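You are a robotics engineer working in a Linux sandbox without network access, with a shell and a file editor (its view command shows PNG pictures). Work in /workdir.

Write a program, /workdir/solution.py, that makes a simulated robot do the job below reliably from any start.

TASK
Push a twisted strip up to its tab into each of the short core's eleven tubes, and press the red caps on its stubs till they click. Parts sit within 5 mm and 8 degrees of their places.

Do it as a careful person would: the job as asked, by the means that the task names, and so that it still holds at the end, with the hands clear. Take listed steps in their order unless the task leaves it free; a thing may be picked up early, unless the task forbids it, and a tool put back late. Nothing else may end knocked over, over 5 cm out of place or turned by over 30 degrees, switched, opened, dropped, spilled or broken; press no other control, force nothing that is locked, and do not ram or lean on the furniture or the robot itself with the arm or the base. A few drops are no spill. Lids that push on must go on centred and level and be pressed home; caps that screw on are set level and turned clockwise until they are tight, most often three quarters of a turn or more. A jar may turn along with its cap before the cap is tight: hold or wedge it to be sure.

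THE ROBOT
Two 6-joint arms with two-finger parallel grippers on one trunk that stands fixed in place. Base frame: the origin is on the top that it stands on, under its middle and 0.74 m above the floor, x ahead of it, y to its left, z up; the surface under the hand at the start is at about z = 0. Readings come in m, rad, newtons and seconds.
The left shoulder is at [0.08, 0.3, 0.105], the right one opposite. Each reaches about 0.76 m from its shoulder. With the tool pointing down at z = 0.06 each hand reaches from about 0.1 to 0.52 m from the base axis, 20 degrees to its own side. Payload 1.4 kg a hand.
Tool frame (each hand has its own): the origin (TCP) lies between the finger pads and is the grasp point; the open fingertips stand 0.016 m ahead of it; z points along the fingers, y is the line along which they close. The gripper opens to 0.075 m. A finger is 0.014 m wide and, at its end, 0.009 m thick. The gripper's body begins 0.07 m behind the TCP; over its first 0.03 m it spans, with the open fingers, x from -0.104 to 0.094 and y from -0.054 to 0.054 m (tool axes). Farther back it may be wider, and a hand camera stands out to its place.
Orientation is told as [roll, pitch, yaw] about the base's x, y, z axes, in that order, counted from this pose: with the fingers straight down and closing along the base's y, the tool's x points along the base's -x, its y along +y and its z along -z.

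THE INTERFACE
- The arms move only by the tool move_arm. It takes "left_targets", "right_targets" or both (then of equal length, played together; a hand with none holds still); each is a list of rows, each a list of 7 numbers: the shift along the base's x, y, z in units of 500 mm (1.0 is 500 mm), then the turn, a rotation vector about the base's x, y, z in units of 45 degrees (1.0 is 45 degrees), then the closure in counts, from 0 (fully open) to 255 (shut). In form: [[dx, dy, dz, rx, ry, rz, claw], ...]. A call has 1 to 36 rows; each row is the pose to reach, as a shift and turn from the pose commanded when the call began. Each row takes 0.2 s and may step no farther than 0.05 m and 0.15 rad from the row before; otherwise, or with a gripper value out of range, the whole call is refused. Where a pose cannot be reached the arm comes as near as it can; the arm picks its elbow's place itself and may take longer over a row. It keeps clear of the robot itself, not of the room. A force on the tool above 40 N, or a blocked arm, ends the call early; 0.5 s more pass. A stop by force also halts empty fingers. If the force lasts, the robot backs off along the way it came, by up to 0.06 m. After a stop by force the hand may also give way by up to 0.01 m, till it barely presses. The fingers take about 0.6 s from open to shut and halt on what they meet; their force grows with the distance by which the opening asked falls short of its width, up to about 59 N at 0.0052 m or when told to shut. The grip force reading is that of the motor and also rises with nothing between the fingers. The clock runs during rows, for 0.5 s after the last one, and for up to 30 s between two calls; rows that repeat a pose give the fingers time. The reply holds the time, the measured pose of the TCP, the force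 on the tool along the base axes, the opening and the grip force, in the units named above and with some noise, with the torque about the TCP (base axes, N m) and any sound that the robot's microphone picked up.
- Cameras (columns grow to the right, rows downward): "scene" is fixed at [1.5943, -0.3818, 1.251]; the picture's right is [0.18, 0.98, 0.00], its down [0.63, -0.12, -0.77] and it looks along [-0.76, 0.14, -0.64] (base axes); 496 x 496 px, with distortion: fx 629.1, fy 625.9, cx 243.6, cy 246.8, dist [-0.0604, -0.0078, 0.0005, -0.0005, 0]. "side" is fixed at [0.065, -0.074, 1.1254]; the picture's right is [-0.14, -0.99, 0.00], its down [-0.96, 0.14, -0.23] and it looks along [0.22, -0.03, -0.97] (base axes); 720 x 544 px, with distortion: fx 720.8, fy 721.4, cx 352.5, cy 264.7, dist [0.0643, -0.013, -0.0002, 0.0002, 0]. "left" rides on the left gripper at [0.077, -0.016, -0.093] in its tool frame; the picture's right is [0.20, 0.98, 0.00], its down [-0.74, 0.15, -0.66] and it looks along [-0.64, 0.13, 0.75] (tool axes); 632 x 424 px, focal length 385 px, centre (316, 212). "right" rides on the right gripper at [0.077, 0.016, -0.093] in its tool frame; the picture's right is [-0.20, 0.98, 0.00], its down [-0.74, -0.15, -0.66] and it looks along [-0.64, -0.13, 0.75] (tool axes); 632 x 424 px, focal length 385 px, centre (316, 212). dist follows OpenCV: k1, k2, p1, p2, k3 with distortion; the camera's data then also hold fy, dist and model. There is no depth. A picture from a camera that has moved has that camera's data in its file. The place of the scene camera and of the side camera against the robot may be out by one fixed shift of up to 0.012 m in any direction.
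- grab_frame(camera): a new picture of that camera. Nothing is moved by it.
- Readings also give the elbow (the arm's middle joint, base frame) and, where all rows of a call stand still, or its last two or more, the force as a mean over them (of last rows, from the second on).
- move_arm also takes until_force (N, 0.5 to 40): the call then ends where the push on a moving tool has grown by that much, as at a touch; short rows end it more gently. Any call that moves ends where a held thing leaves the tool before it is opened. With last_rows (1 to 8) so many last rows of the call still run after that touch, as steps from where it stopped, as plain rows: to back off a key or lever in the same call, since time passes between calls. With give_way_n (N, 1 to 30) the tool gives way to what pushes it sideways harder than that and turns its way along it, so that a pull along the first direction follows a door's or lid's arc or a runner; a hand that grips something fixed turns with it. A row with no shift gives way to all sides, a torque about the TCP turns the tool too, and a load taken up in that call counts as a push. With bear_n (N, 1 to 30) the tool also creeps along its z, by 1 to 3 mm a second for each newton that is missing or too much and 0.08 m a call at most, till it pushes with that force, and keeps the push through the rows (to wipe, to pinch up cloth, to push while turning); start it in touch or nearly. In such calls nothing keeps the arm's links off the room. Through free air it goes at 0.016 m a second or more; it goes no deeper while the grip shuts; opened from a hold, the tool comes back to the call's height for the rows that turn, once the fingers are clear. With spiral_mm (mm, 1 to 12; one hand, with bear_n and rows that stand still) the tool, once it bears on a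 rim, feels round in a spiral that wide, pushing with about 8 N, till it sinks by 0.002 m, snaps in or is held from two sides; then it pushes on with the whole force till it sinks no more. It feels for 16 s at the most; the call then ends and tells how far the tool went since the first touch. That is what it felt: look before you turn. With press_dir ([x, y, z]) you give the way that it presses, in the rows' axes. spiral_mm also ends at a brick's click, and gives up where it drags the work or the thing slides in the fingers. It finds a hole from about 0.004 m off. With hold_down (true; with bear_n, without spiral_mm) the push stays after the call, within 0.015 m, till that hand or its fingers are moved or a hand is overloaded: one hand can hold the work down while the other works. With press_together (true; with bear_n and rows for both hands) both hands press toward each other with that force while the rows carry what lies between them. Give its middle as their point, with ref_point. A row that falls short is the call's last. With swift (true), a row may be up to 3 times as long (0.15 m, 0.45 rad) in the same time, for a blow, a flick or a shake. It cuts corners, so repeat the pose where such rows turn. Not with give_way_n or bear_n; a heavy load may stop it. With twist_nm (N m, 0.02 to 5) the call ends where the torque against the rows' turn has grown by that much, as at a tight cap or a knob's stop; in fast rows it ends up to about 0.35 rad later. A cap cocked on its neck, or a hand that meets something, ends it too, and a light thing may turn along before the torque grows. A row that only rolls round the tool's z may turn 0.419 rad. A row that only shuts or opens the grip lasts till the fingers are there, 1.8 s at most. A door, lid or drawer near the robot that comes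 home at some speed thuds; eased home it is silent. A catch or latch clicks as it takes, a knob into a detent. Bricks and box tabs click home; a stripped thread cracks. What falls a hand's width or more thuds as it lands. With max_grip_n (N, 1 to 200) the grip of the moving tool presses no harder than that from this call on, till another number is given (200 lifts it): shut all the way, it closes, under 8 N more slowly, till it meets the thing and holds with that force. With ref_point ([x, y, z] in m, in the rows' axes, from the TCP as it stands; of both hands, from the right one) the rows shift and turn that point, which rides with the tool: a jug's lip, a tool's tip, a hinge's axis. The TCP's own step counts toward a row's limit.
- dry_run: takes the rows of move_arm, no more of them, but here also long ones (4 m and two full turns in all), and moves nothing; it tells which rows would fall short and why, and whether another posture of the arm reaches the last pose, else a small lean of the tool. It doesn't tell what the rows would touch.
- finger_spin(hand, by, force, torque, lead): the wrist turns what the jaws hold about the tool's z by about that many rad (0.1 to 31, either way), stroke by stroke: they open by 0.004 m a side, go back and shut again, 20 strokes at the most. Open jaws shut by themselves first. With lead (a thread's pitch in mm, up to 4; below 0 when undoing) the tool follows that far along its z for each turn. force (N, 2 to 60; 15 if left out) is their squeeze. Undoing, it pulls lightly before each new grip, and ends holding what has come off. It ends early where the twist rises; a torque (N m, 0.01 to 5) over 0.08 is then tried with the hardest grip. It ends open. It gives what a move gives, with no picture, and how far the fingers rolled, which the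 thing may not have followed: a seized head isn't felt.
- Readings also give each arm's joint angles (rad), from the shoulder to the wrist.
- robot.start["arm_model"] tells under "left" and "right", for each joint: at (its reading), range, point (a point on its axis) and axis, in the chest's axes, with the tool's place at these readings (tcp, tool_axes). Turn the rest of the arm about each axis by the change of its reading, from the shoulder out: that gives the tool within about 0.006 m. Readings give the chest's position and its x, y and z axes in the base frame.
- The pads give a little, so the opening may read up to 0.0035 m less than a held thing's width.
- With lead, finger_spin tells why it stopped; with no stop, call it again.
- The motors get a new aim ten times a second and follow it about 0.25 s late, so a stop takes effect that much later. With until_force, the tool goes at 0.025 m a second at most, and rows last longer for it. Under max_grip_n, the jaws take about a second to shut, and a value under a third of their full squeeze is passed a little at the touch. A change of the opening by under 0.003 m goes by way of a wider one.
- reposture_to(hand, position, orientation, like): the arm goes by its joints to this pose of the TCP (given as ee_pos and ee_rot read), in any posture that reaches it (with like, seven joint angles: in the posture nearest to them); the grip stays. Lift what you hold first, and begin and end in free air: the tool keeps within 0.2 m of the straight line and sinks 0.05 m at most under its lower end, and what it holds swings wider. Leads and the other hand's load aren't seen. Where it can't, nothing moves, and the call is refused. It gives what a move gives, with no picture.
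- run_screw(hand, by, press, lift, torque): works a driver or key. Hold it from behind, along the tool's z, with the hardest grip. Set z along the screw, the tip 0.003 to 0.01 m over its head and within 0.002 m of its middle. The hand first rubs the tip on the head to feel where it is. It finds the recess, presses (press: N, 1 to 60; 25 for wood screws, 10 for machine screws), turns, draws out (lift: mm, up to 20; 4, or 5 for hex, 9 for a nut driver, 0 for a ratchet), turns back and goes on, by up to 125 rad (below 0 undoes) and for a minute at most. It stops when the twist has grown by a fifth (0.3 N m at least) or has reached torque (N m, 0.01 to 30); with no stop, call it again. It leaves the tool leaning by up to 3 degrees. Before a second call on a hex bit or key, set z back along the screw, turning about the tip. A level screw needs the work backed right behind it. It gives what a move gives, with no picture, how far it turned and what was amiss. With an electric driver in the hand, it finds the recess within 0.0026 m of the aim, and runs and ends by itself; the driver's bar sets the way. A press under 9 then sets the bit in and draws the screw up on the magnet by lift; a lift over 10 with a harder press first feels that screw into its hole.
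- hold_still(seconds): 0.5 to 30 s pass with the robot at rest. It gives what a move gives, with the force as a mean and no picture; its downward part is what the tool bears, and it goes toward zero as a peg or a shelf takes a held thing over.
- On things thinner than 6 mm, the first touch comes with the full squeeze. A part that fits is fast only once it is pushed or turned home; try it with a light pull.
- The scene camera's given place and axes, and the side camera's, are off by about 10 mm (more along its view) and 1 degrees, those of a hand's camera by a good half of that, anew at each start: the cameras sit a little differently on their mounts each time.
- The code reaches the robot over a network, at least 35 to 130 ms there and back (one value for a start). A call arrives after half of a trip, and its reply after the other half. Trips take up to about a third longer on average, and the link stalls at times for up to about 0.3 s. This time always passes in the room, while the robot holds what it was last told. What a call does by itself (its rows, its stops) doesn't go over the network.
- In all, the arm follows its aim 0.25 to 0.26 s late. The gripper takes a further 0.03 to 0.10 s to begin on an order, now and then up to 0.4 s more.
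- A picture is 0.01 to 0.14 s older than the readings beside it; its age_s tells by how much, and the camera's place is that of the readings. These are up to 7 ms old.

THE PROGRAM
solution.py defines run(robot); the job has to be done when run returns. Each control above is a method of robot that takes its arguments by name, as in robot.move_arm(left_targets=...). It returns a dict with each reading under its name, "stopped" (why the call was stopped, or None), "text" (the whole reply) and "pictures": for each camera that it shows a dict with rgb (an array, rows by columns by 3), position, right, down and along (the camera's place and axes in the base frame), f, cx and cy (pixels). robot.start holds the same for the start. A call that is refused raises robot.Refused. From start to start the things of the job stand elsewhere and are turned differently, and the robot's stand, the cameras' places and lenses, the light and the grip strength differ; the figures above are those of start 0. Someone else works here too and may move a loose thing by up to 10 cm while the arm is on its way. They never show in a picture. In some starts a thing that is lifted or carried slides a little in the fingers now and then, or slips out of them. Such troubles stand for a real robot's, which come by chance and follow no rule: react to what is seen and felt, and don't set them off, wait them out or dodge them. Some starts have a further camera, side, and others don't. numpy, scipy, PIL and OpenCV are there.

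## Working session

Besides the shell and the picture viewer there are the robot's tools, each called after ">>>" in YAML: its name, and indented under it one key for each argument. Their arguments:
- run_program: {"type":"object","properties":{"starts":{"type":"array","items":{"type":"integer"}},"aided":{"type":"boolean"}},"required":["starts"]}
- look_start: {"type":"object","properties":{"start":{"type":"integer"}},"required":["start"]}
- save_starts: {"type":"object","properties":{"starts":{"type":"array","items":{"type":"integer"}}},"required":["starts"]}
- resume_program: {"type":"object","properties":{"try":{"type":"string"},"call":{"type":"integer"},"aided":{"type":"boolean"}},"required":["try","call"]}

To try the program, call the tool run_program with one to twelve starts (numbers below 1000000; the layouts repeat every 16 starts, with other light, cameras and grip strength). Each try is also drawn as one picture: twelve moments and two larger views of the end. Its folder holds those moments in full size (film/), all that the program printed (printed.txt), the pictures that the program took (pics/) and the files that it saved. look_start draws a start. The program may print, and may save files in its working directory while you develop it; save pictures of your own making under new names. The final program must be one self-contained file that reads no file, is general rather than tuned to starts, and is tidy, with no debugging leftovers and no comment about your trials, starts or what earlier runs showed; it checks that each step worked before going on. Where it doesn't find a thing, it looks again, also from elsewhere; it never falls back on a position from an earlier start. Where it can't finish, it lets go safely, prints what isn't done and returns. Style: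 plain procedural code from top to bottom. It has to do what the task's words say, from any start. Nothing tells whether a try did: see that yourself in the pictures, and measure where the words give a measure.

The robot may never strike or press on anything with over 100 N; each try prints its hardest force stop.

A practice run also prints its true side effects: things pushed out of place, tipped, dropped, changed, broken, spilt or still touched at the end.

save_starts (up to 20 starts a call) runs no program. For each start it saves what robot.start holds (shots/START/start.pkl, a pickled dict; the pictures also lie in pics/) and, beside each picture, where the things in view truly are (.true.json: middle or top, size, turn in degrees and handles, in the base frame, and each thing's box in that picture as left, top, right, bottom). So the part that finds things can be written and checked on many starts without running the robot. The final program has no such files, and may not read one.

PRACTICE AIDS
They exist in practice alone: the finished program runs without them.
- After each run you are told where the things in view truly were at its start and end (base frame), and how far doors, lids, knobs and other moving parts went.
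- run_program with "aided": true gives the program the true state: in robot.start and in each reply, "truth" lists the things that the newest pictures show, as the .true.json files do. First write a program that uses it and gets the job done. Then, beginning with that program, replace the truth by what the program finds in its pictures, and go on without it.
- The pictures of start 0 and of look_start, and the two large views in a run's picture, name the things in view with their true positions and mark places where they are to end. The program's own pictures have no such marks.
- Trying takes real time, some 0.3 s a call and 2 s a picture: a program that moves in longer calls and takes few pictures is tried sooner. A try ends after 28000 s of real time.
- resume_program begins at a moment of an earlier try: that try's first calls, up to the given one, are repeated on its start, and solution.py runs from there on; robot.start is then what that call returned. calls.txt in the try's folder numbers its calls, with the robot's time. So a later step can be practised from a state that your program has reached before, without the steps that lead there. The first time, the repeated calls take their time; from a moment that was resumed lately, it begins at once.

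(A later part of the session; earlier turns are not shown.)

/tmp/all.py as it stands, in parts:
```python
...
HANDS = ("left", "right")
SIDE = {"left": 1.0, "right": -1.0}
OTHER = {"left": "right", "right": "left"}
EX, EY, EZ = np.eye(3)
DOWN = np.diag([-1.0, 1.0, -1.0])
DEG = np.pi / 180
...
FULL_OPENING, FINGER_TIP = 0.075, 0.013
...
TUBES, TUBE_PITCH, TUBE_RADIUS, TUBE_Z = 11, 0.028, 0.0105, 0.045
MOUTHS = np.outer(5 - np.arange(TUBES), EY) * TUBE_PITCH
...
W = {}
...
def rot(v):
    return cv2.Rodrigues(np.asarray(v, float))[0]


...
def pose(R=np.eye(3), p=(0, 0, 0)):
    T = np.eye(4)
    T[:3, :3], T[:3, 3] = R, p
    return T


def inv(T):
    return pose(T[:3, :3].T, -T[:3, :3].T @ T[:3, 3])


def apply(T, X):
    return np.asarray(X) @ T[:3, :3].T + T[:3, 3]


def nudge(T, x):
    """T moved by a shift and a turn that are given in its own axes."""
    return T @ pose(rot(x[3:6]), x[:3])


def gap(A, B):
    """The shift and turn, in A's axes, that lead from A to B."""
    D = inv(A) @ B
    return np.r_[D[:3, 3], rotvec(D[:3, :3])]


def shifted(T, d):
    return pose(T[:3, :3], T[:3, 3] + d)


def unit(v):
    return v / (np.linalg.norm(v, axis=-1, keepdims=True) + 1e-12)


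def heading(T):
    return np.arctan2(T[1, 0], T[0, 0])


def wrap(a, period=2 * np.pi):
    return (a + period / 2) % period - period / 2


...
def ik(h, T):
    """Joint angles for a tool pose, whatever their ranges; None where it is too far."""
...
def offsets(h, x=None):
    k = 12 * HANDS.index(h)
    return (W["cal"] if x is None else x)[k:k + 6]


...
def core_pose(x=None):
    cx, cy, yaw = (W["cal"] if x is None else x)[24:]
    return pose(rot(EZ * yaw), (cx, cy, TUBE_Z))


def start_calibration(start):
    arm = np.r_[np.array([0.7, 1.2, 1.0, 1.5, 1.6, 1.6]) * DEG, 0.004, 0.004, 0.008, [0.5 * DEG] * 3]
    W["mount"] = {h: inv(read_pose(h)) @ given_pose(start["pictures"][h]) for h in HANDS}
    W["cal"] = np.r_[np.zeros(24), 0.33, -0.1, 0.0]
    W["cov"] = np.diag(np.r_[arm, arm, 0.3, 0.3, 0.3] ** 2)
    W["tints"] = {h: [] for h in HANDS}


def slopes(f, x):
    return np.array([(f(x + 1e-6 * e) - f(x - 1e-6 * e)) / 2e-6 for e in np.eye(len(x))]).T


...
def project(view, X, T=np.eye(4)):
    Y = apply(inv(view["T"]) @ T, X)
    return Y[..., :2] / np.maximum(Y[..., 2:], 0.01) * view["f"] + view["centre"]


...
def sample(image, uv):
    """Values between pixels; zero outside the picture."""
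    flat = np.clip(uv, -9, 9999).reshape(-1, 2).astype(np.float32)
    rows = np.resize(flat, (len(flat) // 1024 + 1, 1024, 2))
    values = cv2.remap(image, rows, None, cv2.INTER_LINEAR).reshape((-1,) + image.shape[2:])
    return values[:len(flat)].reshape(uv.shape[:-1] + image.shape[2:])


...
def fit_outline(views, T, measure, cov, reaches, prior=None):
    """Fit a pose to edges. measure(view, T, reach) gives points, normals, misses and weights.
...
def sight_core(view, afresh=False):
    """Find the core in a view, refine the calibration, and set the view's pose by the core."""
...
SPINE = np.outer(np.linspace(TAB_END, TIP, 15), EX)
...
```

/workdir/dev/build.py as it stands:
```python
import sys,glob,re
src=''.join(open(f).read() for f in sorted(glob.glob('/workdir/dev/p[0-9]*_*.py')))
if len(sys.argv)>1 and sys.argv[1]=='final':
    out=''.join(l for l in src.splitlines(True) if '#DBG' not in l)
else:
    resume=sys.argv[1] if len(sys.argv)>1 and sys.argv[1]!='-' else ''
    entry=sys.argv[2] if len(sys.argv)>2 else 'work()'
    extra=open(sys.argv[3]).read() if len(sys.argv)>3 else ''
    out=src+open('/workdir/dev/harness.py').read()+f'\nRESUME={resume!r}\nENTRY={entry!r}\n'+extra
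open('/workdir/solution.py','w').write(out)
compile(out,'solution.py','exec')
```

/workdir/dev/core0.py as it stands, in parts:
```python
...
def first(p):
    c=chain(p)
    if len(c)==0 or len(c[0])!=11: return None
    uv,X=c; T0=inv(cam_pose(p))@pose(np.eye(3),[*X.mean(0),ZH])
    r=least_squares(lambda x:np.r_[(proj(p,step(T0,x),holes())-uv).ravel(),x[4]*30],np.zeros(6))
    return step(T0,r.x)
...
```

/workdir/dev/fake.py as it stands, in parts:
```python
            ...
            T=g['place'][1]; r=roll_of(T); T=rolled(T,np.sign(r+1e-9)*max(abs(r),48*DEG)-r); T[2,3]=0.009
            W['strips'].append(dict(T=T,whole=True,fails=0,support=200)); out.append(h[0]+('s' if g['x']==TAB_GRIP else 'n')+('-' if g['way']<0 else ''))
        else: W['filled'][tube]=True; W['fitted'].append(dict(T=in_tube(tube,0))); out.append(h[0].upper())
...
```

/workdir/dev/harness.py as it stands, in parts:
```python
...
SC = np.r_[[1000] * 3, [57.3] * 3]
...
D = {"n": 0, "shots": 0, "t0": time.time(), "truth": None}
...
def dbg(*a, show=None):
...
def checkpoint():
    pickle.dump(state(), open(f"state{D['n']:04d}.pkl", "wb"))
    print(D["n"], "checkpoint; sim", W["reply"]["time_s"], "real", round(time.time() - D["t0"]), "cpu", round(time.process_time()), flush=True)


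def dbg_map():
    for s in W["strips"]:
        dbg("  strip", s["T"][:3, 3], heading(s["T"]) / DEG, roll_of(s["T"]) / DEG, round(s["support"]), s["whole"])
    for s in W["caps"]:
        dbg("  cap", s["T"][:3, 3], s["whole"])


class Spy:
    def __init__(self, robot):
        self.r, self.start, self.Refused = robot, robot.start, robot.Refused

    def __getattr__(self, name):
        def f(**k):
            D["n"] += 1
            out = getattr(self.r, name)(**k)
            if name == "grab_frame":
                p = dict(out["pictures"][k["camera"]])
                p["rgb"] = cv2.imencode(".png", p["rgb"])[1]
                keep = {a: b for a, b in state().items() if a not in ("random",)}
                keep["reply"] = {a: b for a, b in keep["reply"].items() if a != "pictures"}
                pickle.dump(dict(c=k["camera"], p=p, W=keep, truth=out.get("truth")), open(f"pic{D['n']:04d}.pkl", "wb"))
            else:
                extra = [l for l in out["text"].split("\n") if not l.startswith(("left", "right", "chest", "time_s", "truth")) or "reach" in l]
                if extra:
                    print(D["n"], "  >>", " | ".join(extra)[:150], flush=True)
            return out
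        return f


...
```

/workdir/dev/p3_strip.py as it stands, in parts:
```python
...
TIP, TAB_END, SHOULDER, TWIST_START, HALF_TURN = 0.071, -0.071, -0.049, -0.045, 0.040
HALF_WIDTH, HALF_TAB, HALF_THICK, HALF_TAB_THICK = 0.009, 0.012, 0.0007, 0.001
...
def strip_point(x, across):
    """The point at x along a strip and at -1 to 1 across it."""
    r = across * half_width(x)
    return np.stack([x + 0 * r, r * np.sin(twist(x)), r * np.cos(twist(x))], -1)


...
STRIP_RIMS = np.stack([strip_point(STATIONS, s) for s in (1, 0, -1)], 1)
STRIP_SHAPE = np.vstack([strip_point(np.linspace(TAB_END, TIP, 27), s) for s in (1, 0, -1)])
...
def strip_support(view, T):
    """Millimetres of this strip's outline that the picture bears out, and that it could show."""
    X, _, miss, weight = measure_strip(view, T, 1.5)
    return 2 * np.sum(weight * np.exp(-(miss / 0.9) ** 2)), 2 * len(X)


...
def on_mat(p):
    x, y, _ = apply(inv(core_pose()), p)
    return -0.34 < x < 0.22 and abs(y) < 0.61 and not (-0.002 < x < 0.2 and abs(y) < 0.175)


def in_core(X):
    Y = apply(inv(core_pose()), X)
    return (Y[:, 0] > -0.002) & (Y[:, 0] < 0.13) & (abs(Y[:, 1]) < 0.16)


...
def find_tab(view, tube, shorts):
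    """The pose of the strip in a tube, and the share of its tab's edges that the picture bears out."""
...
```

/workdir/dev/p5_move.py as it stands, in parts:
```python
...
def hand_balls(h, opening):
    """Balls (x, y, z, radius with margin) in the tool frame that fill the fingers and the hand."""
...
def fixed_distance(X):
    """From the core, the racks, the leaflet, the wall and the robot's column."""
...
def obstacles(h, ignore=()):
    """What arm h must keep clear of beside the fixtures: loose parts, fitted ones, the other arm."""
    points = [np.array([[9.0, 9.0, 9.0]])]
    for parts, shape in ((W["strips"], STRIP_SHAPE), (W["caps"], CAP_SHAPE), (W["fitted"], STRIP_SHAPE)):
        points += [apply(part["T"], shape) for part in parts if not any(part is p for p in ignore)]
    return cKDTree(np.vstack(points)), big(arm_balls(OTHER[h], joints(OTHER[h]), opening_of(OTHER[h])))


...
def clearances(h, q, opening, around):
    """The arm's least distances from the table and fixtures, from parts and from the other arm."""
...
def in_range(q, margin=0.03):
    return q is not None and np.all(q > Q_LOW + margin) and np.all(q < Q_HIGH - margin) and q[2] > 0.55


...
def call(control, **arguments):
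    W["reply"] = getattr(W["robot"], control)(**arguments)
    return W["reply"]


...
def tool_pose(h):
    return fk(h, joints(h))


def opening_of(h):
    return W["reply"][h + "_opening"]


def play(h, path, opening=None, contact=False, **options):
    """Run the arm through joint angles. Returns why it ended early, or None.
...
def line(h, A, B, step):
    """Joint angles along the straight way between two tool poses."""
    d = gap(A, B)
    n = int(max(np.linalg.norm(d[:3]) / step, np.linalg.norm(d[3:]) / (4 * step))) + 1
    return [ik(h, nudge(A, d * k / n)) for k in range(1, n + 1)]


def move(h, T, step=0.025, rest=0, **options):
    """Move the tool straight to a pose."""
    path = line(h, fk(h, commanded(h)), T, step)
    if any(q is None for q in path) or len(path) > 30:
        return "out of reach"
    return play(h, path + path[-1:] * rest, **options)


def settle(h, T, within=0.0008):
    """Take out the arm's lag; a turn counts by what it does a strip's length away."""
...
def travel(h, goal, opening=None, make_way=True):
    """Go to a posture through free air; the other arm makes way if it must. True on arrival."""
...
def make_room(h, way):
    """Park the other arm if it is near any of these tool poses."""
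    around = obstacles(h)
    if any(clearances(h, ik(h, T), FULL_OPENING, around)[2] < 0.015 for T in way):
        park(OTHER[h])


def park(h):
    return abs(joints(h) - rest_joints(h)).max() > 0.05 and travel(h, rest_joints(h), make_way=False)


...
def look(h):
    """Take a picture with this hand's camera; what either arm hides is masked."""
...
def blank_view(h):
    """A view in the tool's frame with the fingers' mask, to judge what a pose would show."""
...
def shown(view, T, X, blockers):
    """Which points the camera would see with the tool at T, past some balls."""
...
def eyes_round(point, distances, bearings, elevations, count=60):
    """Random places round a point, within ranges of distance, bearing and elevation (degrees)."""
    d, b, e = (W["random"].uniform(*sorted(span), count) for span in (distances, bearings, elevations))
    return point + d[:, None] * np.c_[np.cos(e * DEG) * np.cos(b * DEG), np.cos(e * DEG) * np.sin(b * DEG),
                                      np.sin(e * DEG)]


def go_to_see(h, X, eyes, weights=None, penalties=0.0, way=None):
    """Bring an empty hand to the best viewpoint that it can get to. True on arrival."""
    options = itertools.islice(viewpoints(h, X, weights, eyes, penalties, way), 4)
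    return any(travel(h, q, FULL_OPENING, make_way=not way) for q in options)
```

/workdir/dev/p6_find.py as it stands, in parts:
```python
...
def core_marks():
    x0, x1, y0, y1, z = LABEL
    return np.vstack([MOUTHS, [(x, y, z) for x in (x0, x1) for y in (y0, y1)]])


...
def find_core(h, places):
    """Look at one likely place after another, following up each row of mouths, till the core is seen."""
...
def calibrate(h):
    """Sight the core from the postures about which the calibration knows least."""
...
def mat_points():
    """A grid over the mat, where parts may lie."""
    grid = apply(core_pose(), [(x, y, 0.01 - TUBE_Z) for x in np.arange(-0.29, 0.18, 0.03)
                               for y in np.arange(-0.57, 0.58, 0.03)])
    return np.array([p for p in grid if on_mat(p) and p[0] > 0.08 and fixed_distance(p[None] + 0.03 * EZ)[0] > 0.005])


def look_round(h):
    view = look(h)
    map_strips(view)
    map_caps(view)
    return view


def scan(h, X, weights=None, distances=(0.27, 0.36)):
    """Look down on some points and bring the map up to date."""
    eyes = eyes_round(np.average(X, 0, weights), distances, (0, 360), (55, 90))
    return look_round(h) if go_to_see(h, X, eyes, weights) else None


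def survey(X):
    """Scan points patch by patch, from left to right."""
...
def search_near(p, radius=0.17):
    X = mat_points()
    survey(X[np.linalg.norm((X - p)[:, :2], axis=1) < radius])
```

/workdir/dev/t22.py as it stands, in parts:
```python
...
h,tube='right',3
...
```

```bash
cd /workdir/dev; cat > p7_strips.py <<'EOF'


# ---------------------------------------------------------------- taking parts up and laying them down

def holds(h):
    """Whether the shut fingers read otherwise than they do when empty."""
    opening, force = W["empty"][h]
    return opening_of(h) > opening + 0.0003 or W["reply"][h + "_grip_force"] > force + 4


def forget(parts, part):
    parts[:] = [p for p in parts if p is not part]


def close_up(h, part, shape, facing):
    """Look at a part from just above, if possible with the hand turned as it will take it."""
    X, view, around = apply(part["T"], shape), blank_view(h), obstacles(h)
    turn = heading(facing @ pose(DOWN))
    part["whole"] = False
    for yaw, pitch, ahead, height in itertools.product((0, -20, 20), (0, 12), (0.05, 0.035), (0.075, 0.06, 0.09)):
        R = rot(EZ * (turn + yaw * DEG)) @ DOWN @ rot(-EY * pitch * DEG)
        T = pose(R, part["T"][:3, 3] - R @ (-ahead, 0, height))
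        q = ik(h, T)
        if (in_range(q) and shown(view, T, X, around[1][:0]).all()
                and np.all(clearances(h, q, FULL_OPENING, around)[:2] > 0.012) and travel(h, q, FULL_OPENING)):
            view = look_round(h)
            dbg("close", part["whole"], part.get("support"), part["T"][:3, 3], heading(part["T"]) / DEG, roll_of(part["T"]) / DEG, show=(view, dbg_parts()))  #DBG
            break
    if not part["whole"]:
        view = scan(h, X, distances=(0.18, 0.26))
        dbg("scan", part["whole"], part.get("support"), part["T"][:3, 3], heading(part["T"]) / DEG, roll_of(part["T"]) / DEG, show=(view, dbg_parts()))  #DBG


def ground(part, shape):
    """Set a part down on what must bear it. Returns by how much it seemed to float: the local error in height."""
    X = apply(part["T"], shape)
    height = np.minimum(fixed_distance(X), X[:, 2]).min()
    height = height if abs(height) < 0.008 else 0.0
    part["T"] = shifted(part["T"], -height * EZ)
    return height


def is_clear(h, tool, up, opening, around, margin):
    """Whether the hand can come down to a grasp, shut and rise again."""
    qs = [ik(h, shifted(tool, d)) for d in (0 * up, 0.015 * up, 0.04 * up, 0.04 * up + 0.04 * EZ)]
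    checks = zip(qs + qs[:1], [opening] * 4 + [opening / 3])
    return (all(in_range(q, 0.06) for q in qs)
            and all(np.all(clearances(h, q, o, around)[:2] > (0.001, margin)) for q, o in checks))


def pick(h, grasp, lift):
    """Take a part as planned, `lift` higher than the map has it, and raise it. True if it was taken."""
    tool, up = shifted(grasp["tool"], lift * EZ), grasp["up"]
    if not travel(h, ik(h, shifted(tool, 0.04 * up)), grasp["opening"]):
        return False
    move(h, shifted(tool, 0.02 * up))
    settle(h, shifted(tool, 0.02 * up), 0.0012)
    trouble = move(h, tool, 0.008)
    if not trouble and np.linalg.norm(gap(tool_pose(h), tool)[:3]) < 0.004:
        settle(h, tool)
    dbg("at grasp", gap(tool, tool_pose(h)) * SC, trouble)  #DBG
    if not trouble and np.linalg.norm(gap(tool_pose(h), tool)[:3]) < 0.004:
        grip(h, 0)
        dbg("shut", opening_of(h), W["reply"][h + "_grip_force"], holds(h), gap(tool, tool_pose(h)) * SC)  #DBG
        if holds(h):
            W["held"][h] = grasp
            raised = shifted(tool, 0.04 * up)
            play(h, line(h, tool, raised, 0.012) + line(h, raised, shifted(raised, 0.04 * EZ), 0.02))
            return True
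        grip(h, grasp["opening"])
    move(h, shifted(tool, 0.05 * up), 0.015)
    return False


def let_go(h, rise=0.06):
    W["held"][h] = None
    grip(h, opening_of(h) + 0.014)
    for share in (1, 0.5):
        above = shifted(tool_pose(h), share * rise * EZ)
        if in_range(ik(h, above)):
            move(h, above, 0.015)
            break


def lay_down(h, place, parts):
    """Carry what is held to a place on the mat and leave it there. True if it got there."""
    tool, T = place
    if not travel(h, ik(h, shifted(tool, 0.06 * EZ))) or move(h, tool, 0.012) or not holds(h):
        return False
    settle(h, tool, 0.002)
    dbg("laid", T[:3, 3], heading(T) / DEG, roll_of(T) / DEG, opening_of(h))  #DBG
    parts.append({"T": T, "support": 0, "whole": False, "fails": W["held"][h]["fails"]})
    let_go(h)
    return True


def free_spots(shape, around):
    """Poses on the mat before the core where a part would lie in the clear, the roomiest first."""
    spots = []
    for x, y, yaw in W["random"].uniform((0.12, -0.45, -2.2), (core_pose()[0, 3], 0.45, 2.2), (900, 3)):
        S = pose(rot(EZ * yaw), (x, y, 0.012))
        X = apply(S, shape)
        room = np.minimum(around[0].query(X)[0], fixed_distance(X))
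        if room.min() > 0.02 and X[:, 0].min() > 0.09 and on_mat(S[:3, 3]) and not by_the_mouths(X):
            spots.append((0.1 * abs(yaw) + 0.3 * abs(y) - 20 * min(room.min(), 0.04) - 10 * min(room[0], 0.06), S))
    return [S for _, S in sorted(spots, key=lambda s: s[0])]


def by_the_mouths(X):
    """Whether any of these points would be hard to get at once the tabs stand out over it."""
    Y = apply(inv(core_pose()), X)
    return bool(np.any((Y[:, 0] > -0.045) & (Y[:, 0] < 0.01) & (abs(Y[:, 1]) < 0.165)))


def resting(h, S, grasp, around):
    """The tool's pose that holds a part just over the mat, turned like S; None if there's no room for it."""
    tool = S @ inv(grasp["grip"])
    lowest = min(apply(S, grasp["shape"])[:, 2].min(), apply(tool, hand_balls(h, grasp["opening"])[:, :3])[:, 2].min())
    tool = shifted(tool, (0.003 - lowest) * EZ)
    qs = [ik(h, shifted(tool, z * EZ)) for z in (0, 0.07)]
    free = all(in_range(q, 0.08) and np.all(clearances(h, q, grasp["opening"], around)[:2] > (0.001, 0.006)) for q in qs)
    return tool if free else None


# ---------------------------------------------------------------- grasps on strips

TAB_GRIP, READY = -0.063, TIP - SHOULDER + 0.014


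def upright(T):
    return unit(EZ - T[:3, 0] * T[2, 0])


def roll_of(T):
    """The tab's lean from upright, about the strip's length."""
    return wrap(np.arctan2(np.cross(upright(T), T[:3, 2]) @ T[:3, 0], upright(T) @ T[:3, 2]), np.pi)


def rolled(T, angle):
    return nudge(T, (0, 0, 0, angle, 0, 0))


def tab_up(grip):
    """The grip with the strip's z toward the hand; a strip looks the same either way up."""
    return rolled(grip, np.pi) if grip[2, 2] > 0 else grip


def hand_over(T, x, depth, tilt=0.0, pitch=0.0, way=1):
    """The tool astride a strip at x, its fingertips `depth` past the axis.

    It tilts about the strip and pitches along it; with way 1 its camera is on the tab's side.
    """
    along = way * T[:3, 0]
    up = rot(T[:3, 0] * tilt) @ upright(T)
    R = np.c_[-along, np.cross(up, along), -up] @ rot(-EY * pitch)
    return pose(R, apply(T, (x, 0, 0)) - depth * up - R @ (0.001, 0, FINGER_TIP))


def grasp_choices(T, direct):
    """(cost, x, tilt, pitch, way, opening, roll left to the jaws) of grasps on the tab, or on a neck."""
    roll, choices = roll_of(T), []
    for tilt in np.arange(-40, 41, 8) * DEG:
        rest = wrap(roll - tilt, np.pi)
        for pitch, way in itertools.product(np.array([15, 25, 5, 35]) * DEG, (1,) if direct else (1, -1)):
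            cost = abs(pitch - 17 * DEG)
            if abs(rest) < 34 * DEG:
                opening = 0.014 + 2 * HALF_TAB * abs(np.sin(rest))
                choices.append((cost + abs(tilt) + 3 * rest ** 2 + 0.2 * (way < 0), TAB_GRIP, tilt, pitch, way, opening, rest))
            if not direct:
                best = np.sign(roll) * max(abs(roll) - 40 * DEG, 0) / 2
                for x, opening in itertools.product(TWIST_START + HALF_TURN * (rest / np.pi % 1 + np.arange(3)), (0.027, 0.02)):
                    if TWIST_START + 0.006 < x < 0.052:
                        choices.append((cost + 2 + 1.5 * abs(tilt - best) + 5 * abs(x) - 55 * opening, x, tilt, pitch, way, opening, 0.0))
    return sorted(choices)


def strip_grasps(h, T, direct, around, margin):
    """Clear grasps within reach, the best first; the direct ones suit a tube as they are."""
    for cost, x, tilt, pitch, way, opening, rest in grasp_choices(T, direct):
        up = rot(T[:3, 0] * tilt) @ upright(T)
        for depth in (0.007, 0.005, 0.003, 0.001):
            tool = hand_over(T, x, depth, tilt, pitch, way)
            if is_clear(h, tool, up, opening, around, margin):
                dbg_x = x  #DBG
                yield {"tool": tool, "up": up, "opening": opening, "shape": STRIP_SHAPE,
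                       "info": (round(x, 3), round(tilt / DEG), round(pitch / DEG), way, depth, round(opening, 3)),  #DBG
                       "grip": tab_up(inv(tool) @ rolled(T, -rest))}
                break


def in_tube(tube, short):
    """A strip's pose in line with a tube, tab upright, this far short of home."""
    return core_pose() @ pose(p=MOUTHS[tube] - (SHOULDER + short) * EX)


def pushing_pose(tube, short):
    """The shut fingers behind a tab, so that the back of one meets its end."""
    return hand_over(in_tube(tube, short) @ pose(p=0.0025 * EY), TAB_END - 0.007, 0.004, pitch=38 * DEG)


def squaring_pose(tube, short, roll=0.0):
    return hand_over(in_tube(tube, short), TAB_END + 0.004, 0.005, roll, 36 * DEG)


def checking_pose(tube):
    return hand_over(in_tube(tube, 0.03), TAB_END, -0.045, pitch=12 * DEG)


def seating_way(tube):
    return [pushing_pose(tube, -0.01), pushing_pose(tube, 0.04), checking_pose(tube)]


def can_insert(h, tube, grip=None):
    grip = inv(hand_over(np.eye(4), TAB_GRIP, 0.004, pitch=15 * DEG)) if grip is None else grip
    way = [in_tube(tube, short) @ inv(grip) for short in (READY, 0.015)] + seating_way(tube)
    return all(in_range(ik(h, T), 0.1) for T in way)


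def strip_place(h, grasp, takers, around):
    """Where to lay a strip so that one of the takers can get it by the tab: the tool's pose and the strip's."""
    lean = np.arctan2(-grasp["grip"][2, 1], -grasp["grip"][2, 2])
    roll = np.sign(lean) * max(min(abs(lean), 40 * DEG), abs(lean) - 32 * DEG)
    for S in free_spots(SPINE * 1.1, around):
        tool = resting(h, rolled(S, roll), grasp, around)
        lies = [shifted(rolled(S, s * 48 * DEG), -0.003 * EZ) for s in ((np.sign(roll),) if abs(roll) > 0.2 else (1, -1))]
        for taker in takers if tool is not None else ():
            if (in_range(ik(taker, hand_over(S, TAB_GRIP, 0, pitch=15 * DEG)), 0.25)
                    and all(next(strip_grasps(taker, L, True, around, 0.008), None) for L in lies)):
                return tool, shifted(rolled(S, roll), -0.002 * EZ)
    return None


def strip_plan(h, strip, tube, direct, margin):
    """A grasp that brings the strip to the tube, or else one with a place to lay it down; or None."""
    around = obstacles(h, [strip])
    takers = [arm for arm in HANDS if can_insert(arm, tube)]
    if direct:
        options = strip_grasps(h, strip["T"], True, around, margin) if h in takers else ()
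        return next((g for g in options if can_insert(h, tube, g["grip"])), None)
    for grasp in itertools.islice(strip_grasps(h, strip["T"], False, around, margin), 6):
        place = strip_place(h, grasp, takers, around)
        if place:
            return dict(grasp, place=place)
    return None


def burdened(strip):
    """Whether another strip lies across this one."""
    mine = apply(strip["T"], SPINE)
    for other in W["strips"]:
        d = apply(other["T"], SPINE)[:, None] - mine
        if other is not strip and np.any((np.hypot(d[..., 0], d[..., 1]) < 0.012) & (d[..., 2] > 0.005)):
            return True
    return False


def in_the_way(strip, tube):
    X = apply(inv(in_tube(tube, 0)) @ strip["T"], STRIP_SHAPE)
    return np.any((X[:, 0] > -0.25) & (X[:, 0] < SHOULDER) & (abs(X[:, 1]) < 0.025) & (X[:, 2] > -0.018))


def soon_shut_in(strip, tube):
    """Whether the strip would be hard to get at with this tube filled."""
    X = apply(strip["T"], SPINE[:9])
    near = abs(apply(inv(in_tube(tube, 0)), X)[:, 1]) < 0.06
    return by_the_mouths(X[near])


def choose_strip(tube):
    """The strip, arm and grasp to go on with. What is in the way comes first, what needs no restaging next."""
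    jobs = []
    for strip, h, direct, margin in itertools.product(W["strips"], HANDS, (True, False), (0.003, -0.002)):
        y = strip["T"][1, 3]
        cost = (not direct) + 1.2 * strip["fails"] + 2.5 * burdened(strip) + 1.5 * (margin < 0) - 0.5 * y
        cost += 0.2 * (not strip["whole"]) + 0.1 * (y * SIDE[h] < 0)
        cost -= 4 * in_the_way(strip, tube) + 3 * soon_shut_in(strip, tube)
        if y * SIDE[h] > -0.25 and strip["fails"] < 8:
            jobs.append((cost, strip, h, direct, margin))
    for _, strip, h, direct, margin in sorted(jobs, key=lambda job: job[0]):
        grasp = strip_plan(h, strip, tube, direct, margin)
        if grasp:
            return strip, h, grasp
    return None
EOF
cat > p8_insert.py <<'EOF'


# ---------------------------------------------------------------- pushing strips in

def watch(h, subject, middle, way):
    """Bring the other hand's camera to where it sees some points and the core, clear of h's way."""
    eye, marks = OTHER[h], apply(core_pose(), core_marks())
    X, weights = np.vstack([subject, marks]), np.r_[np.full(len(subject), 45 / len(subject)), np.ones(len(marks))]
    for _ in range(2):
        eyes = eyes_round(middle, (0.17, 0.36), (95 * SIDE[eye], 150 * SIDE[eye]), (18, 55), 130)
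        if go_to_see(eye, X, eyes, weights, 0.8 * np.linalg.norm(eyes - middle, axis=1), way):
            return True
    return False


def watch_strip(h, tube):
    grip = W["held"][h]["grip"]
    subject = np.vstack([apply(tool_pose(h) @ grip, SPINE[4:]), apply(in_tube(tube, 0), STRIP_RIMS[1])])
    way = [in_tube(tube, short) @ inv(grip) for short in (0.015, 0.07, READY)]
    way = [T for T in way if ik(h, T) is not None] + [tool_pose(h)]
    return watch(h, subject, apply(in_tube(tube, 0.04), (SHOULDER, 0, 0)), way)


def metal_within(view, T):
    X = apply(T, np.vstack([strip_point(np.linspace(SHOULDER, TIP, 41), s) for s in (-0.7, 0, 0.7)]))
    uv = project(view, X[~in_core(X)])
    return np.sum((sample(view["pure"], uv) - 0.5) * sample(view["free"], uv))


def measure_grip(h):
    """Measure the held strip against the core with the other hand's camera. False if that fails."""
    view, held, tool = look(OTHER[h]), W["held"][h], tool_pose(h)
    sighted = sight_core(view) or sight_core(view, afresh=True)
    prior = tool @ held["grip"]
    pinch = prior @ pose(p=TAB_GRIP * EX)
    J = slopes(lambda d: gap(prior, nudge(pinch, d) @ inv(pinch) @ prior), np.zeros(6))
    cov = J @ np.diag(np.array([0.004, 0.002, 0.004, 3 * DEG, 8 * DEG, 2 * DEG]) ** 2) @ J.T
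    guesses = [nudge(pinch, (x, 0, z, 0, pitch * DEG, 0)) @ inv(pinch) @ prior for x, z, pitch in
               itertools.product((0, -0.005, 0.005), (0, -0.004, 0.004), np.arange(-30, 31, 3))]
    guesses.sort(key=lambda T: -metal_within(view, T))
    fits = [fit_outline([view], T, measure_strip, cov, (7, 5, 4, 3, 2, 1.5), prior)[0] for T in [prior] + guesses[:3]]
    T = max(fits, key=lambda T: strip_support(view, T)[0])
    support, possible = strip_support(view, T)
    dbg("grip", sighted, round(support), possible, gap(pinch, T @ pose(p=TAB_GRIP * EX)) * SC, np.linalg.norm((view["T"] - T)[:3, 3]), show=(view, [T]))  #DBG
    if support < max(0.45 * possible, 40):
        return False
    held["grip"] = inv(tool) @ T
    return True


def strip_offsets(h, tube):
    """How far the held strip is short of home, and how far its tab's end and its tip are off the tube's axis."""
    T = inv(in_tube(tube, 0)) @ tool_pose(h) @ W["held"][h]["grip"]
    return -T[0, 3], *np.linalg.norm(apply(T, SPINE[[0, -1]])[:, 1:], axis=1)


def edge_gap(tool):
    """How far the tool can go along the tubes before its fingers' sloping backs meet the core's edge."""
    low, high = apply(inv(core_pose()) @ tool, [(-0.006, 0, FINGER_TIP), (-0.097, 0, -0.058)])
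    return -np.interp(0.0675 - TUBE_Z, (low[2], high[2]), (low[0], high[0]))


def slide(h, tube, short, step, **options):
    """Move the held strip onto the tube's axis, this far short of home. Returns any trouble."""
    goal = in_tube(tube, short) @ inv(W["held"][h]["grip"])
    q = ik(h, goal)
    if not in_range(q) or np.any(clearances(h, q, 0.002, obstacles(h))[::2] < (-0.012, 0.0)):
        return "no room"
    return move(h, goal, step, **options)


def line_up(h, tube):
    """Hold the strip just before the mouth and in line with it, as the other camera sees it. True if so."""
    for _ in range(5):
        if not holds(h) or not (measure_grip(h) or watch_strip(h, tube) and measure_grip(h)):
            return False
        short, tab_off, tip_off = strip_offsets(h, tube)
        dbg("off", short * 1000, tab_off * 1000, tip_off * 1000)  #DBG
        if slide(h, tube, READY, 0.01):
            return False
        settle(h, in_tube(tube, READY) @ inv(W["held"][h]["grip"]))
        if max(tab_off, tip_off) < 0.004:
            return True
    return False


def start_strip(h, tube):
    """Guide the held strip into the tube as far as the fingers let it. Returns what is left to go, or None."""
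    held = W["held"][h]
    ready = in_tube(tube, READY + 0.006) @ inv(held["grip"])
    if not travel(h, ik(h, shifted(ready, 0.03 * EZ))) or move(h, ready, 0.015) or not watch_strip(h, tube):
        return None
    for _ in range(4):
        if not line_up(h, tube):
            return None
        trouble = slide(h, tube, READY - 0.04, 0.005, until_force=12)
        seen = holds(h) and measure_grip(h)
        short, tab_off, tip_off = strip_offsets(h, tube)
        dbg("enter", trouble, seen, short * 1000, tab_off * 1000, tip_off * 1000, W["reply"][h + "_wrist_force"])  #DBG
        if seen and short < READY - 0.028 and tip_off < 0.005:
            last = short - edge_gap(in_tube(tube, short) @ inv(held["grip"])) + 0.005
            trouble = slide(h, tube, max(last, 0.012), 0.005, until_force=14)
            short = strip_offsets(h, tube)[0]
            dbg("in", trouble, last * 1000, short * 1000, W["reply"][h + "_wrist_force"])  #DBG
            if short < 0.045:
                return short
        if not holds(h) or move(h, shifted(tool_pose(h), (short - READY - 0.006) * core_pose()[:3, 0]), 0.008):
            return None
    return None


def push_home(h, tube, short):
    """Push a tab with the shut fingers till it stops. Returns how far short of home that was."""
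    behind = pushing_pose(tube, short + 0.009)
    move(h, behind, 0.012, opening=0.014)
    grip(h, 0)
    settle(h, behind)
    move(h, pushing_pose(tube, -0.006), 0.004, contact=True)
    felt = apply(inv(in_tube(tube, 0)), [pushing_pose(tube, 0)[:3, 3], tool_pose(h)[:3, 3]])[:, 0] @ (1, -1)
    dbg("pushed", felt * 1000, W["reply"][h + "_wrist_force"], gap(pushing_pose(tube, 0), tool_pose(h)) * SC)  #DBG
    move(h, pushing_pose(tube, 0.015), 0.008)
    return felt


def square_tab(h, tube, short, roll, bias):
    """Take a tab by its end, turn it upright but for a bias, push it home and let go."""
    opening, tool = 0.012 + 2 * HALF_TAB * abs(np.sin(roll)), squaring_pose(tube, short, bias)
    move(h, squaring_pose(tube, short + 0.02, bias), 0.02, opening=opening)
    move(h, tool, 0.008)
    settle(h, tool)
    grip(h, 0)
    move(h, squaring_pose(tube, max(short - 0.04, -0.002), bias), 0.004, contact=True)
    dbg("squared", holds(h), W["reply"][h + "_wrist_force"], gap(squaring_pose(tube, 0, bias), tool_pose(h)) * SC)  #DBG
    grip(h, 0.012, contact=True)
    move(h, squaring_pose(tube, short + 0.015, bias), 0.008)


def check_tab(h, tube, most=0.045):
    """Look at a tube from above. Returns how far its strip is short of home and its roll, or None if none is seen."""
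    for side in (0, 0.02, -0.02):
        tool = shifted(checking_pose(tube), side * EY)
        near = np.linalg.norm((tool - tool_pose(h))[:3, 3]) < 0.09
        if in_range(ik(h, tool)) and (not move(h, tool, opening=0.05) if near else travel(h, ik(h, tool), 0.05)):
            view = look(h)
            sighted = sight_core(view) or sight_core(view, afresh=True)
            T, share = find_tab(view, tube, np.arange(-0.002, most, 0.001))
            dbg("tab", sighted, share, gap(in_tube(tube, 0), T) * SC, true_tab(tube), show=(view, [(T, measure_tab)]))  #DBG
            if sighted and share > 0.55:
                return -gap(in_tube(tube, 0), T)[0], roll_of(T)
    return None


def seat(h, tube, short, roll=0.0):
    """Bring a strip that lies in its tube home, with its tab upright. True once it is seen to be so."""
    W["filled"][tube], bias, pushes = True, 0.0, 0
    if not any(f.get("tube") == tube for f in W["fitted"]):
        W["fitted"].append({"T": in_tube(tube, 0), "tube": tube})
    make_room(h, seating_way(tube))
    for _ in range(6):
        pushing = 0.002 < short < 0.05 and pushes < 2
        pushes = (pushes + 1) * pushing
        if pushing:
            push_home(h, tube, short)
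        else:
            square_tab(h, tube, max(short, 0), roll, bias)
        found = check_tab(h, tube, max(short, 0.02) + 0.01)
        if found is None:
            short = 0.02
            continue
        short, roll = found
        if short < 0.0025 and abs(roll) < 4.5 * DEG:
            return True
        if not pushing:
            bias = np.clip(bias - 0.7 * roll, -0.17, 0.17)
    return False


def fill_tube(h, tube):
    """Put the held strip into a tube. True if it has left the hand that way."""
    short = start_strip(h, tube)
    if short is None:
        return False
    W["held"][h] = None
    grip(h, 0.014)
    W["seated"][tube] = seat(h, tube, short)
    return True


def take(h, part, parts, shape, grasp, plan):
    """Look closely at a part, plan anew and pick it up. Returns the grasp, or None."""
    part["fails"] += 1
    close_up(h, part, shape * 1.05, grasp["tool"])
    if not any(p is part for p in parts):
        search_near(part["T"][:3, 3])
        return None
    lift = ground(part, shape)
    plans = (plan(h, part, direct, margin) for margin in (0.003, -0.002) for direct in (True, False))
    grasp = next(filter(None, plans), None) if part["whole"] else None
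    dbg("plan", lift, grasp and grasp["info"], grasp and "place" in grasp)  #DBG
    if grasp is None or not pick(h, grasp, lift):
        return None
    grasp["fails"] = part["fails"] - 1 + 0.3
    forget(parts, part)
    return grasp


def give_up_hold(h, parts, place_for):
    """After a step has failed: lay down what is still held, or look for what has gone."""
    dbg("give up", holds(h), tool_pose(h)[:3, 3])  #DBG
    held = W["held"][h]
    held["fails"] += 1
    for _ in range(3):
        grip(h, 0)
        place = place_for(h, held, HANDS, obstacles(h)) if holds(h) else None
        if place and lay_down(h, place, parts):
            return
    where = (tool_pose(h) @ held["grip"])[:3, 3]
    if holds(h):
        move(h, shifted(tool_pose(h), (0.012 - where[2]) * EZ), 0.01, until_force=10)
    let_go(h)
    search_near(where)


def strip_step(tube):
    """Put a strip into the tube, or lay one ready for it. False if no strip can be had."""
    job = choose_strip(tube)
    if job is None:
        return False
    strip, h, grasp = job
    dbg("chose", tube, h, strip["T"][:3, 3], heading(strip["T"]) / DEG, roll_of(strip["T"]) / DEG, "place" in grasp)  #DBG
    grasp = take(h, strip, W["strips"], STRIP_SHAPE, grasp, lambda h, s, *how: strip_plan(h, s, tube, *how))
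    if grasp and not (lay_down(h, grasp["place"], W["strips"]) if "place" in grasp else fill_tube(h, tube)):
        give_up_hold(h, W["strips"], strip_place)
    return True
EOF
cat > p9_main.py <<'EOF'


# ---------------------------------------------------------------- the job

def feel_empty_fingers():
    still = [[0, 0, 0, 0, 0, 0, 255]] * 4
    reply = call("move_arm", left_targets=still, right_targets=still)
    W["empty"] = {h: (reply[h + "_opening"], reply[h + "_grip_force"]) for h in HANDS}
    dbg("empty", W["empty"])  #DBG


def find_everything():
    places = [np.array([0.34, y, TUBE_Z]) for y in (0, 0.12, -0.12)]
    for h in HANDS:
        if not (find_core(h, places) and calibrate(h)):
            return False
        dbg("found", W["cal"][24:], offsets(h) / DEG)  #DBG
        places = [core_pose()[:3, 3]]
    survey(mat_points())
    dbg_map()  #DBG
    return True


def fill_tubes():
    surveys = 0
    for _ in range(60):
        checkpoint()  #DBG
        if W["filled"].all() or surveys > 3:
            break
        if not strip_step(int(np.argmin(W["filled"]))):
            surveys += 1
            survey(mat_points())
            dbg_map()  #DBG


def run(robot):
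    W.update(robot=robot, reply=robot.start, random=np.random.default_rng(0), strips=[], caps=[], fitted=[],
             filled=np.zeros(TUBES, bool), seated=np.zeros(TUBES, bool), capped=[False, False],
             claw=dict.fromkeys(HANDS, 0), aim=dict.fromkeys(HANDS), held=dict.fromkeys(HANDS))
    start_calibration(robot.start)
    feel_empty_fingers()
    for h in HANDS:
        park(h)
    if find_everything():
        fill_tubes()
EOF
python - <<'EOF'
s=open('/workdir/dev/harness.py').read()
s=s.replace('''class Spy:''','''def dbg_parts():
    return [s["T"] for s in W["strips"]] + [(c["T"], measure_cap) for c in W["caps"]]


def true_tab(tube):
    y = in_tube(tube, 0)[1, 3]
    t = [x for x in D["truth"] or [] if x["name"][0] == "t" and abs(x["centre"][2] - 0.044) < 0.005 and abs(x["centre"][1] - y) < 0.013]
    return [(x["centre"][0], x["centre"][2], x["tilt"]) for x in t]


class Spy:''')
s=s.replace('''                p = dict(out["pictures"][k["camera"]])
''','''                p = dict(out["pictures"][k["camera"]])
                D["truth"] = out.get("truth")
''')
open('/workdir/dev/harness.py','w').write(s)
s=open('/workdir/dev/fake.py').read()
s=s.replace("out.append(h[0]+('s' if g['x']==TAB_GRIP else 'n')+('-' if g['way']<0 else ''))","out.append(h[0]+('s' if g['info'][0]==TAB_GRIP else 'n')+('-' if g['info'][3]<0 else ''))")
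open('/workdir/dev/fake.py','w').write(s)
EOF
sed -i '/dbg_x = x/d' p7_strips.py
python build.py; (python fake.py 0 1 2 3 4 5 6 7 > /tmp/fa.txt 2>&1 &) ; python fake.py 8 9 10 11 12 13 14 15; sleep 20; cat /tmp/fa.txt
```

```text
8 [ 0.31  -0.106] L L L R R R ln- R ln R ln- R rn R rs- R 12 ['lr', 'lr', 'lr', 'lr', 'lr', 'r', 'r', 'r', 'r', 'r', 'r'] []
9 [0.36  0.144] L L L L ln L L L rn- L R R R 4 ['l', 'l', 'l', 'l', 'l', 'l', 'l', 'l', 'lr', 'lr', 'lr'] []
10 [ 0.31  -0.106] L R L L rn- R ln- R ln- R ln- R rn R rn- R rs- R 21 ['lr', 'lr', 'lr', 'lr', 'lr', 'r', 'r', 'r', 'r', 'r', 'r'] []
11 [ 0.36  -0.057] L L L L R R R R ln R rn- R rn- R 5 ['lr', 'lr', 'lr', 'lr', 'lr', 'lr', 'r', 'r', 'r', 'r', 'r'] []
12 [0.36  0.077] ln- L ln- L ln L ln- L rn- L R R R ln- rn R rn R rn- L 26 ['l', 'l', 'l', 'l', 'l', 'lr', 'lr', 'lr', 'lr', 'lr', 'lr'] []
13 [ 0.36  -0.189] L L R R R ln- R rn- R rn- R rn R rn- R rs- R 34 ['lr', 'lr', 'r', 'r', 'r', 'r', 'r', 'r', 'r', 'r', 'r'] []
14 [ 0.36  -0.006] L L L R R R L ln L ln- R ln- R rn R 11 ['l', 'l', 'lr', 'lr', 'lr', 'lr', 'lr', 'lr', 'r', 'r', 'r'] []
15 [0.36  0.044] L L ln L ln L R ln ln L ln- R rn- L rn R rn- R rn- R 24 ['l', 'l', 'l', 'l', 'lr', 'lr', 'lr', 'lr', 'lr', 'lr', 'r'] []
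```

```bash
sleep 15; cat /tmp/fa.txt; cd /workdir/dev; python build.py
```

```text
(no output)
```

>>> run_program:
  starts: [4]
  aided: true

```text
start 4: the program ran to its end; ended at 2144 s after 939 calls; force stops 1, the hardest at 43 N; side effects: none; picture: runs/010_start4/film.png
truly, at the start (base frame, m): tabbed strip middle [0.359, 0.377, 0.03], turned 0.0 degrees; tabbed strip middle [0.359, 0.344, 0.03], turned 0.0 degrees; tabbed strip middle [0.326, 0.483, 0.009], turned 49.0 degrees; tabbed strip middle [0.216, 0.361, 0.009], turned 91.0 degrees; tabbed strip middle [0.281, 0.038, 0.009], turned -15.0 degrees; tabbed strip middle [0.191, 0.169, 0.009], turned 61.0 degrees; tabbed strip middle [0.291, -0.174, 0.01], turned -178.0 degrees; tabbed strip middle [0.359, -0.257, 0.03], turned 0.0 degrees; tabbed strip middle [0.303, -0.083, 0.01], turned -129.0 degrees; tabbed strip middle [0.347, -0.412, 0.01], turned 6.0 degrees; tabbed strip middle [0.359, -0.356, 0.03], turned 0.0 degrees; red dust cap middle [0.33, 0.121, 0.01], turned -37.0 degrees; red dust cap middle [0.2, -0.138, 0.01], turned 11.0 degrees; leaflet middle [0.639, -0.005, 0.133], turned -90.0 degrees
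truly, at the end (base frame, m): tabbed strip middle [0.219, 0.448, 0.009], turned 66.0 degrees; tabbed strip middle [0.186, -0.083, 0.009], turned 25.0 degrees; tabbed strip middle [0.326, 0.483, 0.009], turned 49.0 degrees; tabbed strip middle [0.129, 0.028, 0.01], turned -112.0 degrees; tabbed strip middle [0.232, 0.23, 0.009], turned -110.0 degrees; tabbed strip middle [0.17, -0.248, 0.009], turned 98.0 degrees; tabbed strip middle [0.291, -0.174, 0.01], turned -178.0 degrees; tabbed strip middle [0.359, -0.257, 0.03], turned 0.0 degrees; tabbed strip middle [0.298, -0.02, 0.009], turned -88.0 degrees; tabbed strip middle [0.347, -0.412, 0.01], turned 6.0 degrees; tabbed strip middle [0.359, -0.356, 0.03], turned 0.0 degrees; red dust cap middle [0.334, 0.109, 0.01], turned -34.0 degrees; red dust cap middle [0.2, -0.138, 0.01], turned 11.0 degrees
```

```bash
cd /workdir/runs; head -90 010_start4/dbg.txt | cut -c1-210
```

```text
1 empty {'left': (0.0002, 39.5), 'right': (0.0, 39.8)} 
5 row 10 
18 found [0.355,-0.01,-0.007] [-0.0,0.5,-0.2,0.9,1.4,-2.1] 
31 found [0.357,-0.008,-0.0] [-0.0,-0.1,0.1,1.7,1.3,-0.8] 
51   strip [0.321,0.48,0.009] 48.91 45.86 278 True 
51   strip [0.212,0.36,0.004] 90.39 47.73 251 False 
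51   strip [0.358,0.375,0.025] -1.125 -7.575 209 False 
51   strip [0.356,0.341,0.026] -0.8326 0.3555 233 False 
51   strip [0.186,0.166,0.012] 60.66 44 267 True 
51   strip [0.278,0.031,0.004] -14.34 48.94 253 True 
51   strip [0.298,-0.085,0.006] -128.3 1.155 283 True 
51   strip [0.356,-0.263,0.023] 0.4837 -0.5774 254 True 
51   strip [0.286,-0.176,0.007] -177.3 10.51 282 True 
51   strip [0.339,-0.41,0.02] 2.71 -5.197 221 True 
51   strip [0.359,-0.367,0.017] 2.838 0.1847 192 False 
51   cap [0.327,0.116,0.004] True 
51   cap [0.196,-0.143,0.006] True 
51 checkpoint; sim 158.1 real 228 cpu 72
51 chose 0 left [0.321,0.48,0.009] 48.91 45.86 False 
53 close True 217.6 [0.323,0.481,0.006] 48.7 47.76 d0053_close.jpg
53 plan -0.002817 (-0.063, 24, 5, 1, 0.001, np.float64(0.024)) False 
56 at grasp [-0.5,-0.1,-4.9,0.2,-0.1,-0.1] None 
57 checkpoint; sim 172.3 real 243 cpu 75
57 chose 0 left [0.186,0.166,0.012] 60.66 44 False 
59 close True 217.2 [0.188,0.167,0.008] 60.39 47.6 d0059_close.jpg
59 plan -0.0008048 (np.float64(0.006), 0, 15, 1, 0.005, 0.027) True 
63 at grasp [-0.037,0.037,-0.741,-0.202,0.245,0.189] None 
64 shut 0.0078 52.4 True [0.1,5.0,-0.4,-0.8,0.2,0.7] 
67 laid [0.2,0.133,0.01] -17.94 40 0.0076 
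69 checkpoint; sim 195.3 real 275 cpu 80
69 chose 0 left [0.298,-0.085,0.006] -128.3 1.155 False 
71 scan True 250.8 [0.301,-0.087,0.01] -128.3 2.158 d0071_scan.jpg
71 plan -6.14e-05 (-0.063, 32, 5, 1, 0.003, np.float64(0.026)) False 
78 at grasp [0.6,-0.9,-1.5,0.3,0.5,-0.1] None 
79 shut 0.0011 53.3 True [-0.1,2.4,5.5,-1.0,-0.6,-0.2] 
84 grip True 183 262 [-3.1,-0.1,1.3,-0.0,-3.9,-0.4] 0.3208 d0084_grip.jpg
84 off 144.1 1.885 10.92 
87 grip True 191 268 [0.323,0.062,0.035,0.389,0.035,0.166] 0.3244 d0087_grip.jpg
87 off 133 0.3189 0.2351 
90 grip True 186 264 [-0.24,-0.052,0.045,0.348,0.218,0.036] 0.3249 d0090_grip.jpg
90 enter no room True 134.8 0.3225 0.9451 [0.4, 0.2, -0.8] 
92 grip True 180 260 [0.763,-0.054,0.277,0.281,0.045,0.434] 0.3251 d0092_grip.jpg
92 off 139.3 0.7716 1.939 
95 grip True 187 266 [-1.1,-0.0,0.1,0.1,0.1,-0.2] 0.3246 d0095_grip.jpg
95 enter no room True 135 0.3958 0.3398 [-0.4, 1.0, 0.0] 
97 grip True 185 262 [0.757,0.057,-0.02,0.278,-0.099,0.141] 0.3243 d0097_grip.jpg
97 off 138.4 0.4395 0.3469 
99 grip True 190 266 [-0.718,-0.14,-0.509,-0.153,0.07,-0.2] 0.3242 d0099_grip.jpg
99 enter no room True 135.3 0.6943 1.389 [0.4, 0.6, 0.4] 
101 grip True 183 262 [0.632,0.174,0.694,0.24,0.006,0.213] 0.3229 d0101_grip.jpg
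101 off 138.3 0.9634 1.308 
104 grip True 183 266 [-0.47,-0.152,-0.455,-0.164,-0.136,-0.534] 0.3243 d0104_grip.jpg
104 enter no room True 134.5 0.6518 1.175 [-0.7, -0.1, -0.3] 
105 give up True [0.207,0.132,0.053] 
111 laid [0.231,-0.066,0.01] 26.13 1.238 0.001 
113 checkpoint; sim 268.2 real 398 cpu 104
113 chose 0 left [0.2,0.133,0.01] -17.94 40 False 
115 close True 204.9 [0.2,0.134,0.009] -18.01 45.63 d0115_close.jpg
115 plan 0.0002769 (-0.063, 24, 5, 1, 0.001, np.float64(0.023)) False 
118 at grasp [0.2,0.9,-3.9,0.1,0.2,0.4] None 
119 checkpoint; sim 280.4 real 414 cpu 108
119 chose 0 left [0.323,0.481,0.009] 48.7 47.76 False 
121 close True 218.9 [0.325,0.479,0.006] 48.35 47.84 d0121_close.jpg
121 plan -0.003468 (-0.063, 24, 5, 1, 0.001, np.float64(0.024)) False 
125 at grasp [-0.6,-0.4,-6.0,0.3,-0.2,-0.2] None 
126 checkpoint; sim 295.0 real 433 cpu 114
126 chose 0 left [0.278,0.031,0.004] -14.34 48.94 True 
128 close True 214.8 [0.28,0.034,0.008] -15.78 46.13 d0128_close.jpg
128 plan -0.0008892 (-0.063, 16, 15, 1, 0.001, np.float64(0.026)) False 
134 at grasp [0.7,1.0,-1.1,0.1,0.0,0.2] None 
135 shut 0.0008 52.5 True [0.3,3.1,0.0,-0.3,-0.2,0.8] 
140 grip True 191 300 [-2.3,0.6,2.9,0.3,0.5,-0.2] 0.3348 d0140_grip.jpg
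140 off 143.1 3.745 2.57 
143 grip True 204 302 [0.034,0.176,-0.149,0.097,-0.009,-0.334] 0.3373 d0143_grip.jpg
143 enter no room True 133.5 0.7103 0.2599 [0.9, -1.8, -0.5] 
145 grip True 202 298 [0.469,0.316,0.232,0.453,-0.002,0.126] 0.3353 d0145_grip.jpg
145 off 139.1 0.7694 0.9563 
149 grip True 203 300 [0.026,0.522,-0.303,-0.183,-0.074,-0.004] 0.3368 d0149_grip.jpg
149 enter no room True 134.2 0.3388 0.05563 [0.7, -0.6, 0.0] 
151 grip True 202 298 [0.014,0.259,-0.13,0.49,0.048,0.01] 0.3342 d0151_grip.jpg
151 off 139.3 1.042 1.853 
154 grip True 204 304 [-0.608,0.062,-0.207,0.146,-0.133,-0.433] 0.3367 d0154_grip.jpg
154 enter no room True 134.6 0.5242 0.3344 [-0.6, 0.9, -0.7] 
156 grip True 202 296 [0.366,0.185,-0.213,0.449,-0.03,0.168] 0.3355 d0156_grip.jpg
156 off 139 0.4669 0.4683 
159 grip True 208 302 [-0.084,0.318,-0.031,0.108,0.082,-0.046] 0.3373 d0159_grip.jpg
159 enter no room True 134.1 0.7431 0.6708 [-0.1, 0.4, -0.5] 
160 give up True [0.203,0.128,0.055] 
164   >> stopped in row 4 (left hand): the force on the tool changed by as much as was asked; the commanded pose now lies on the row's line, as far along as th
172 checkpoint; sim 371.8 real 556 cpu 155
```

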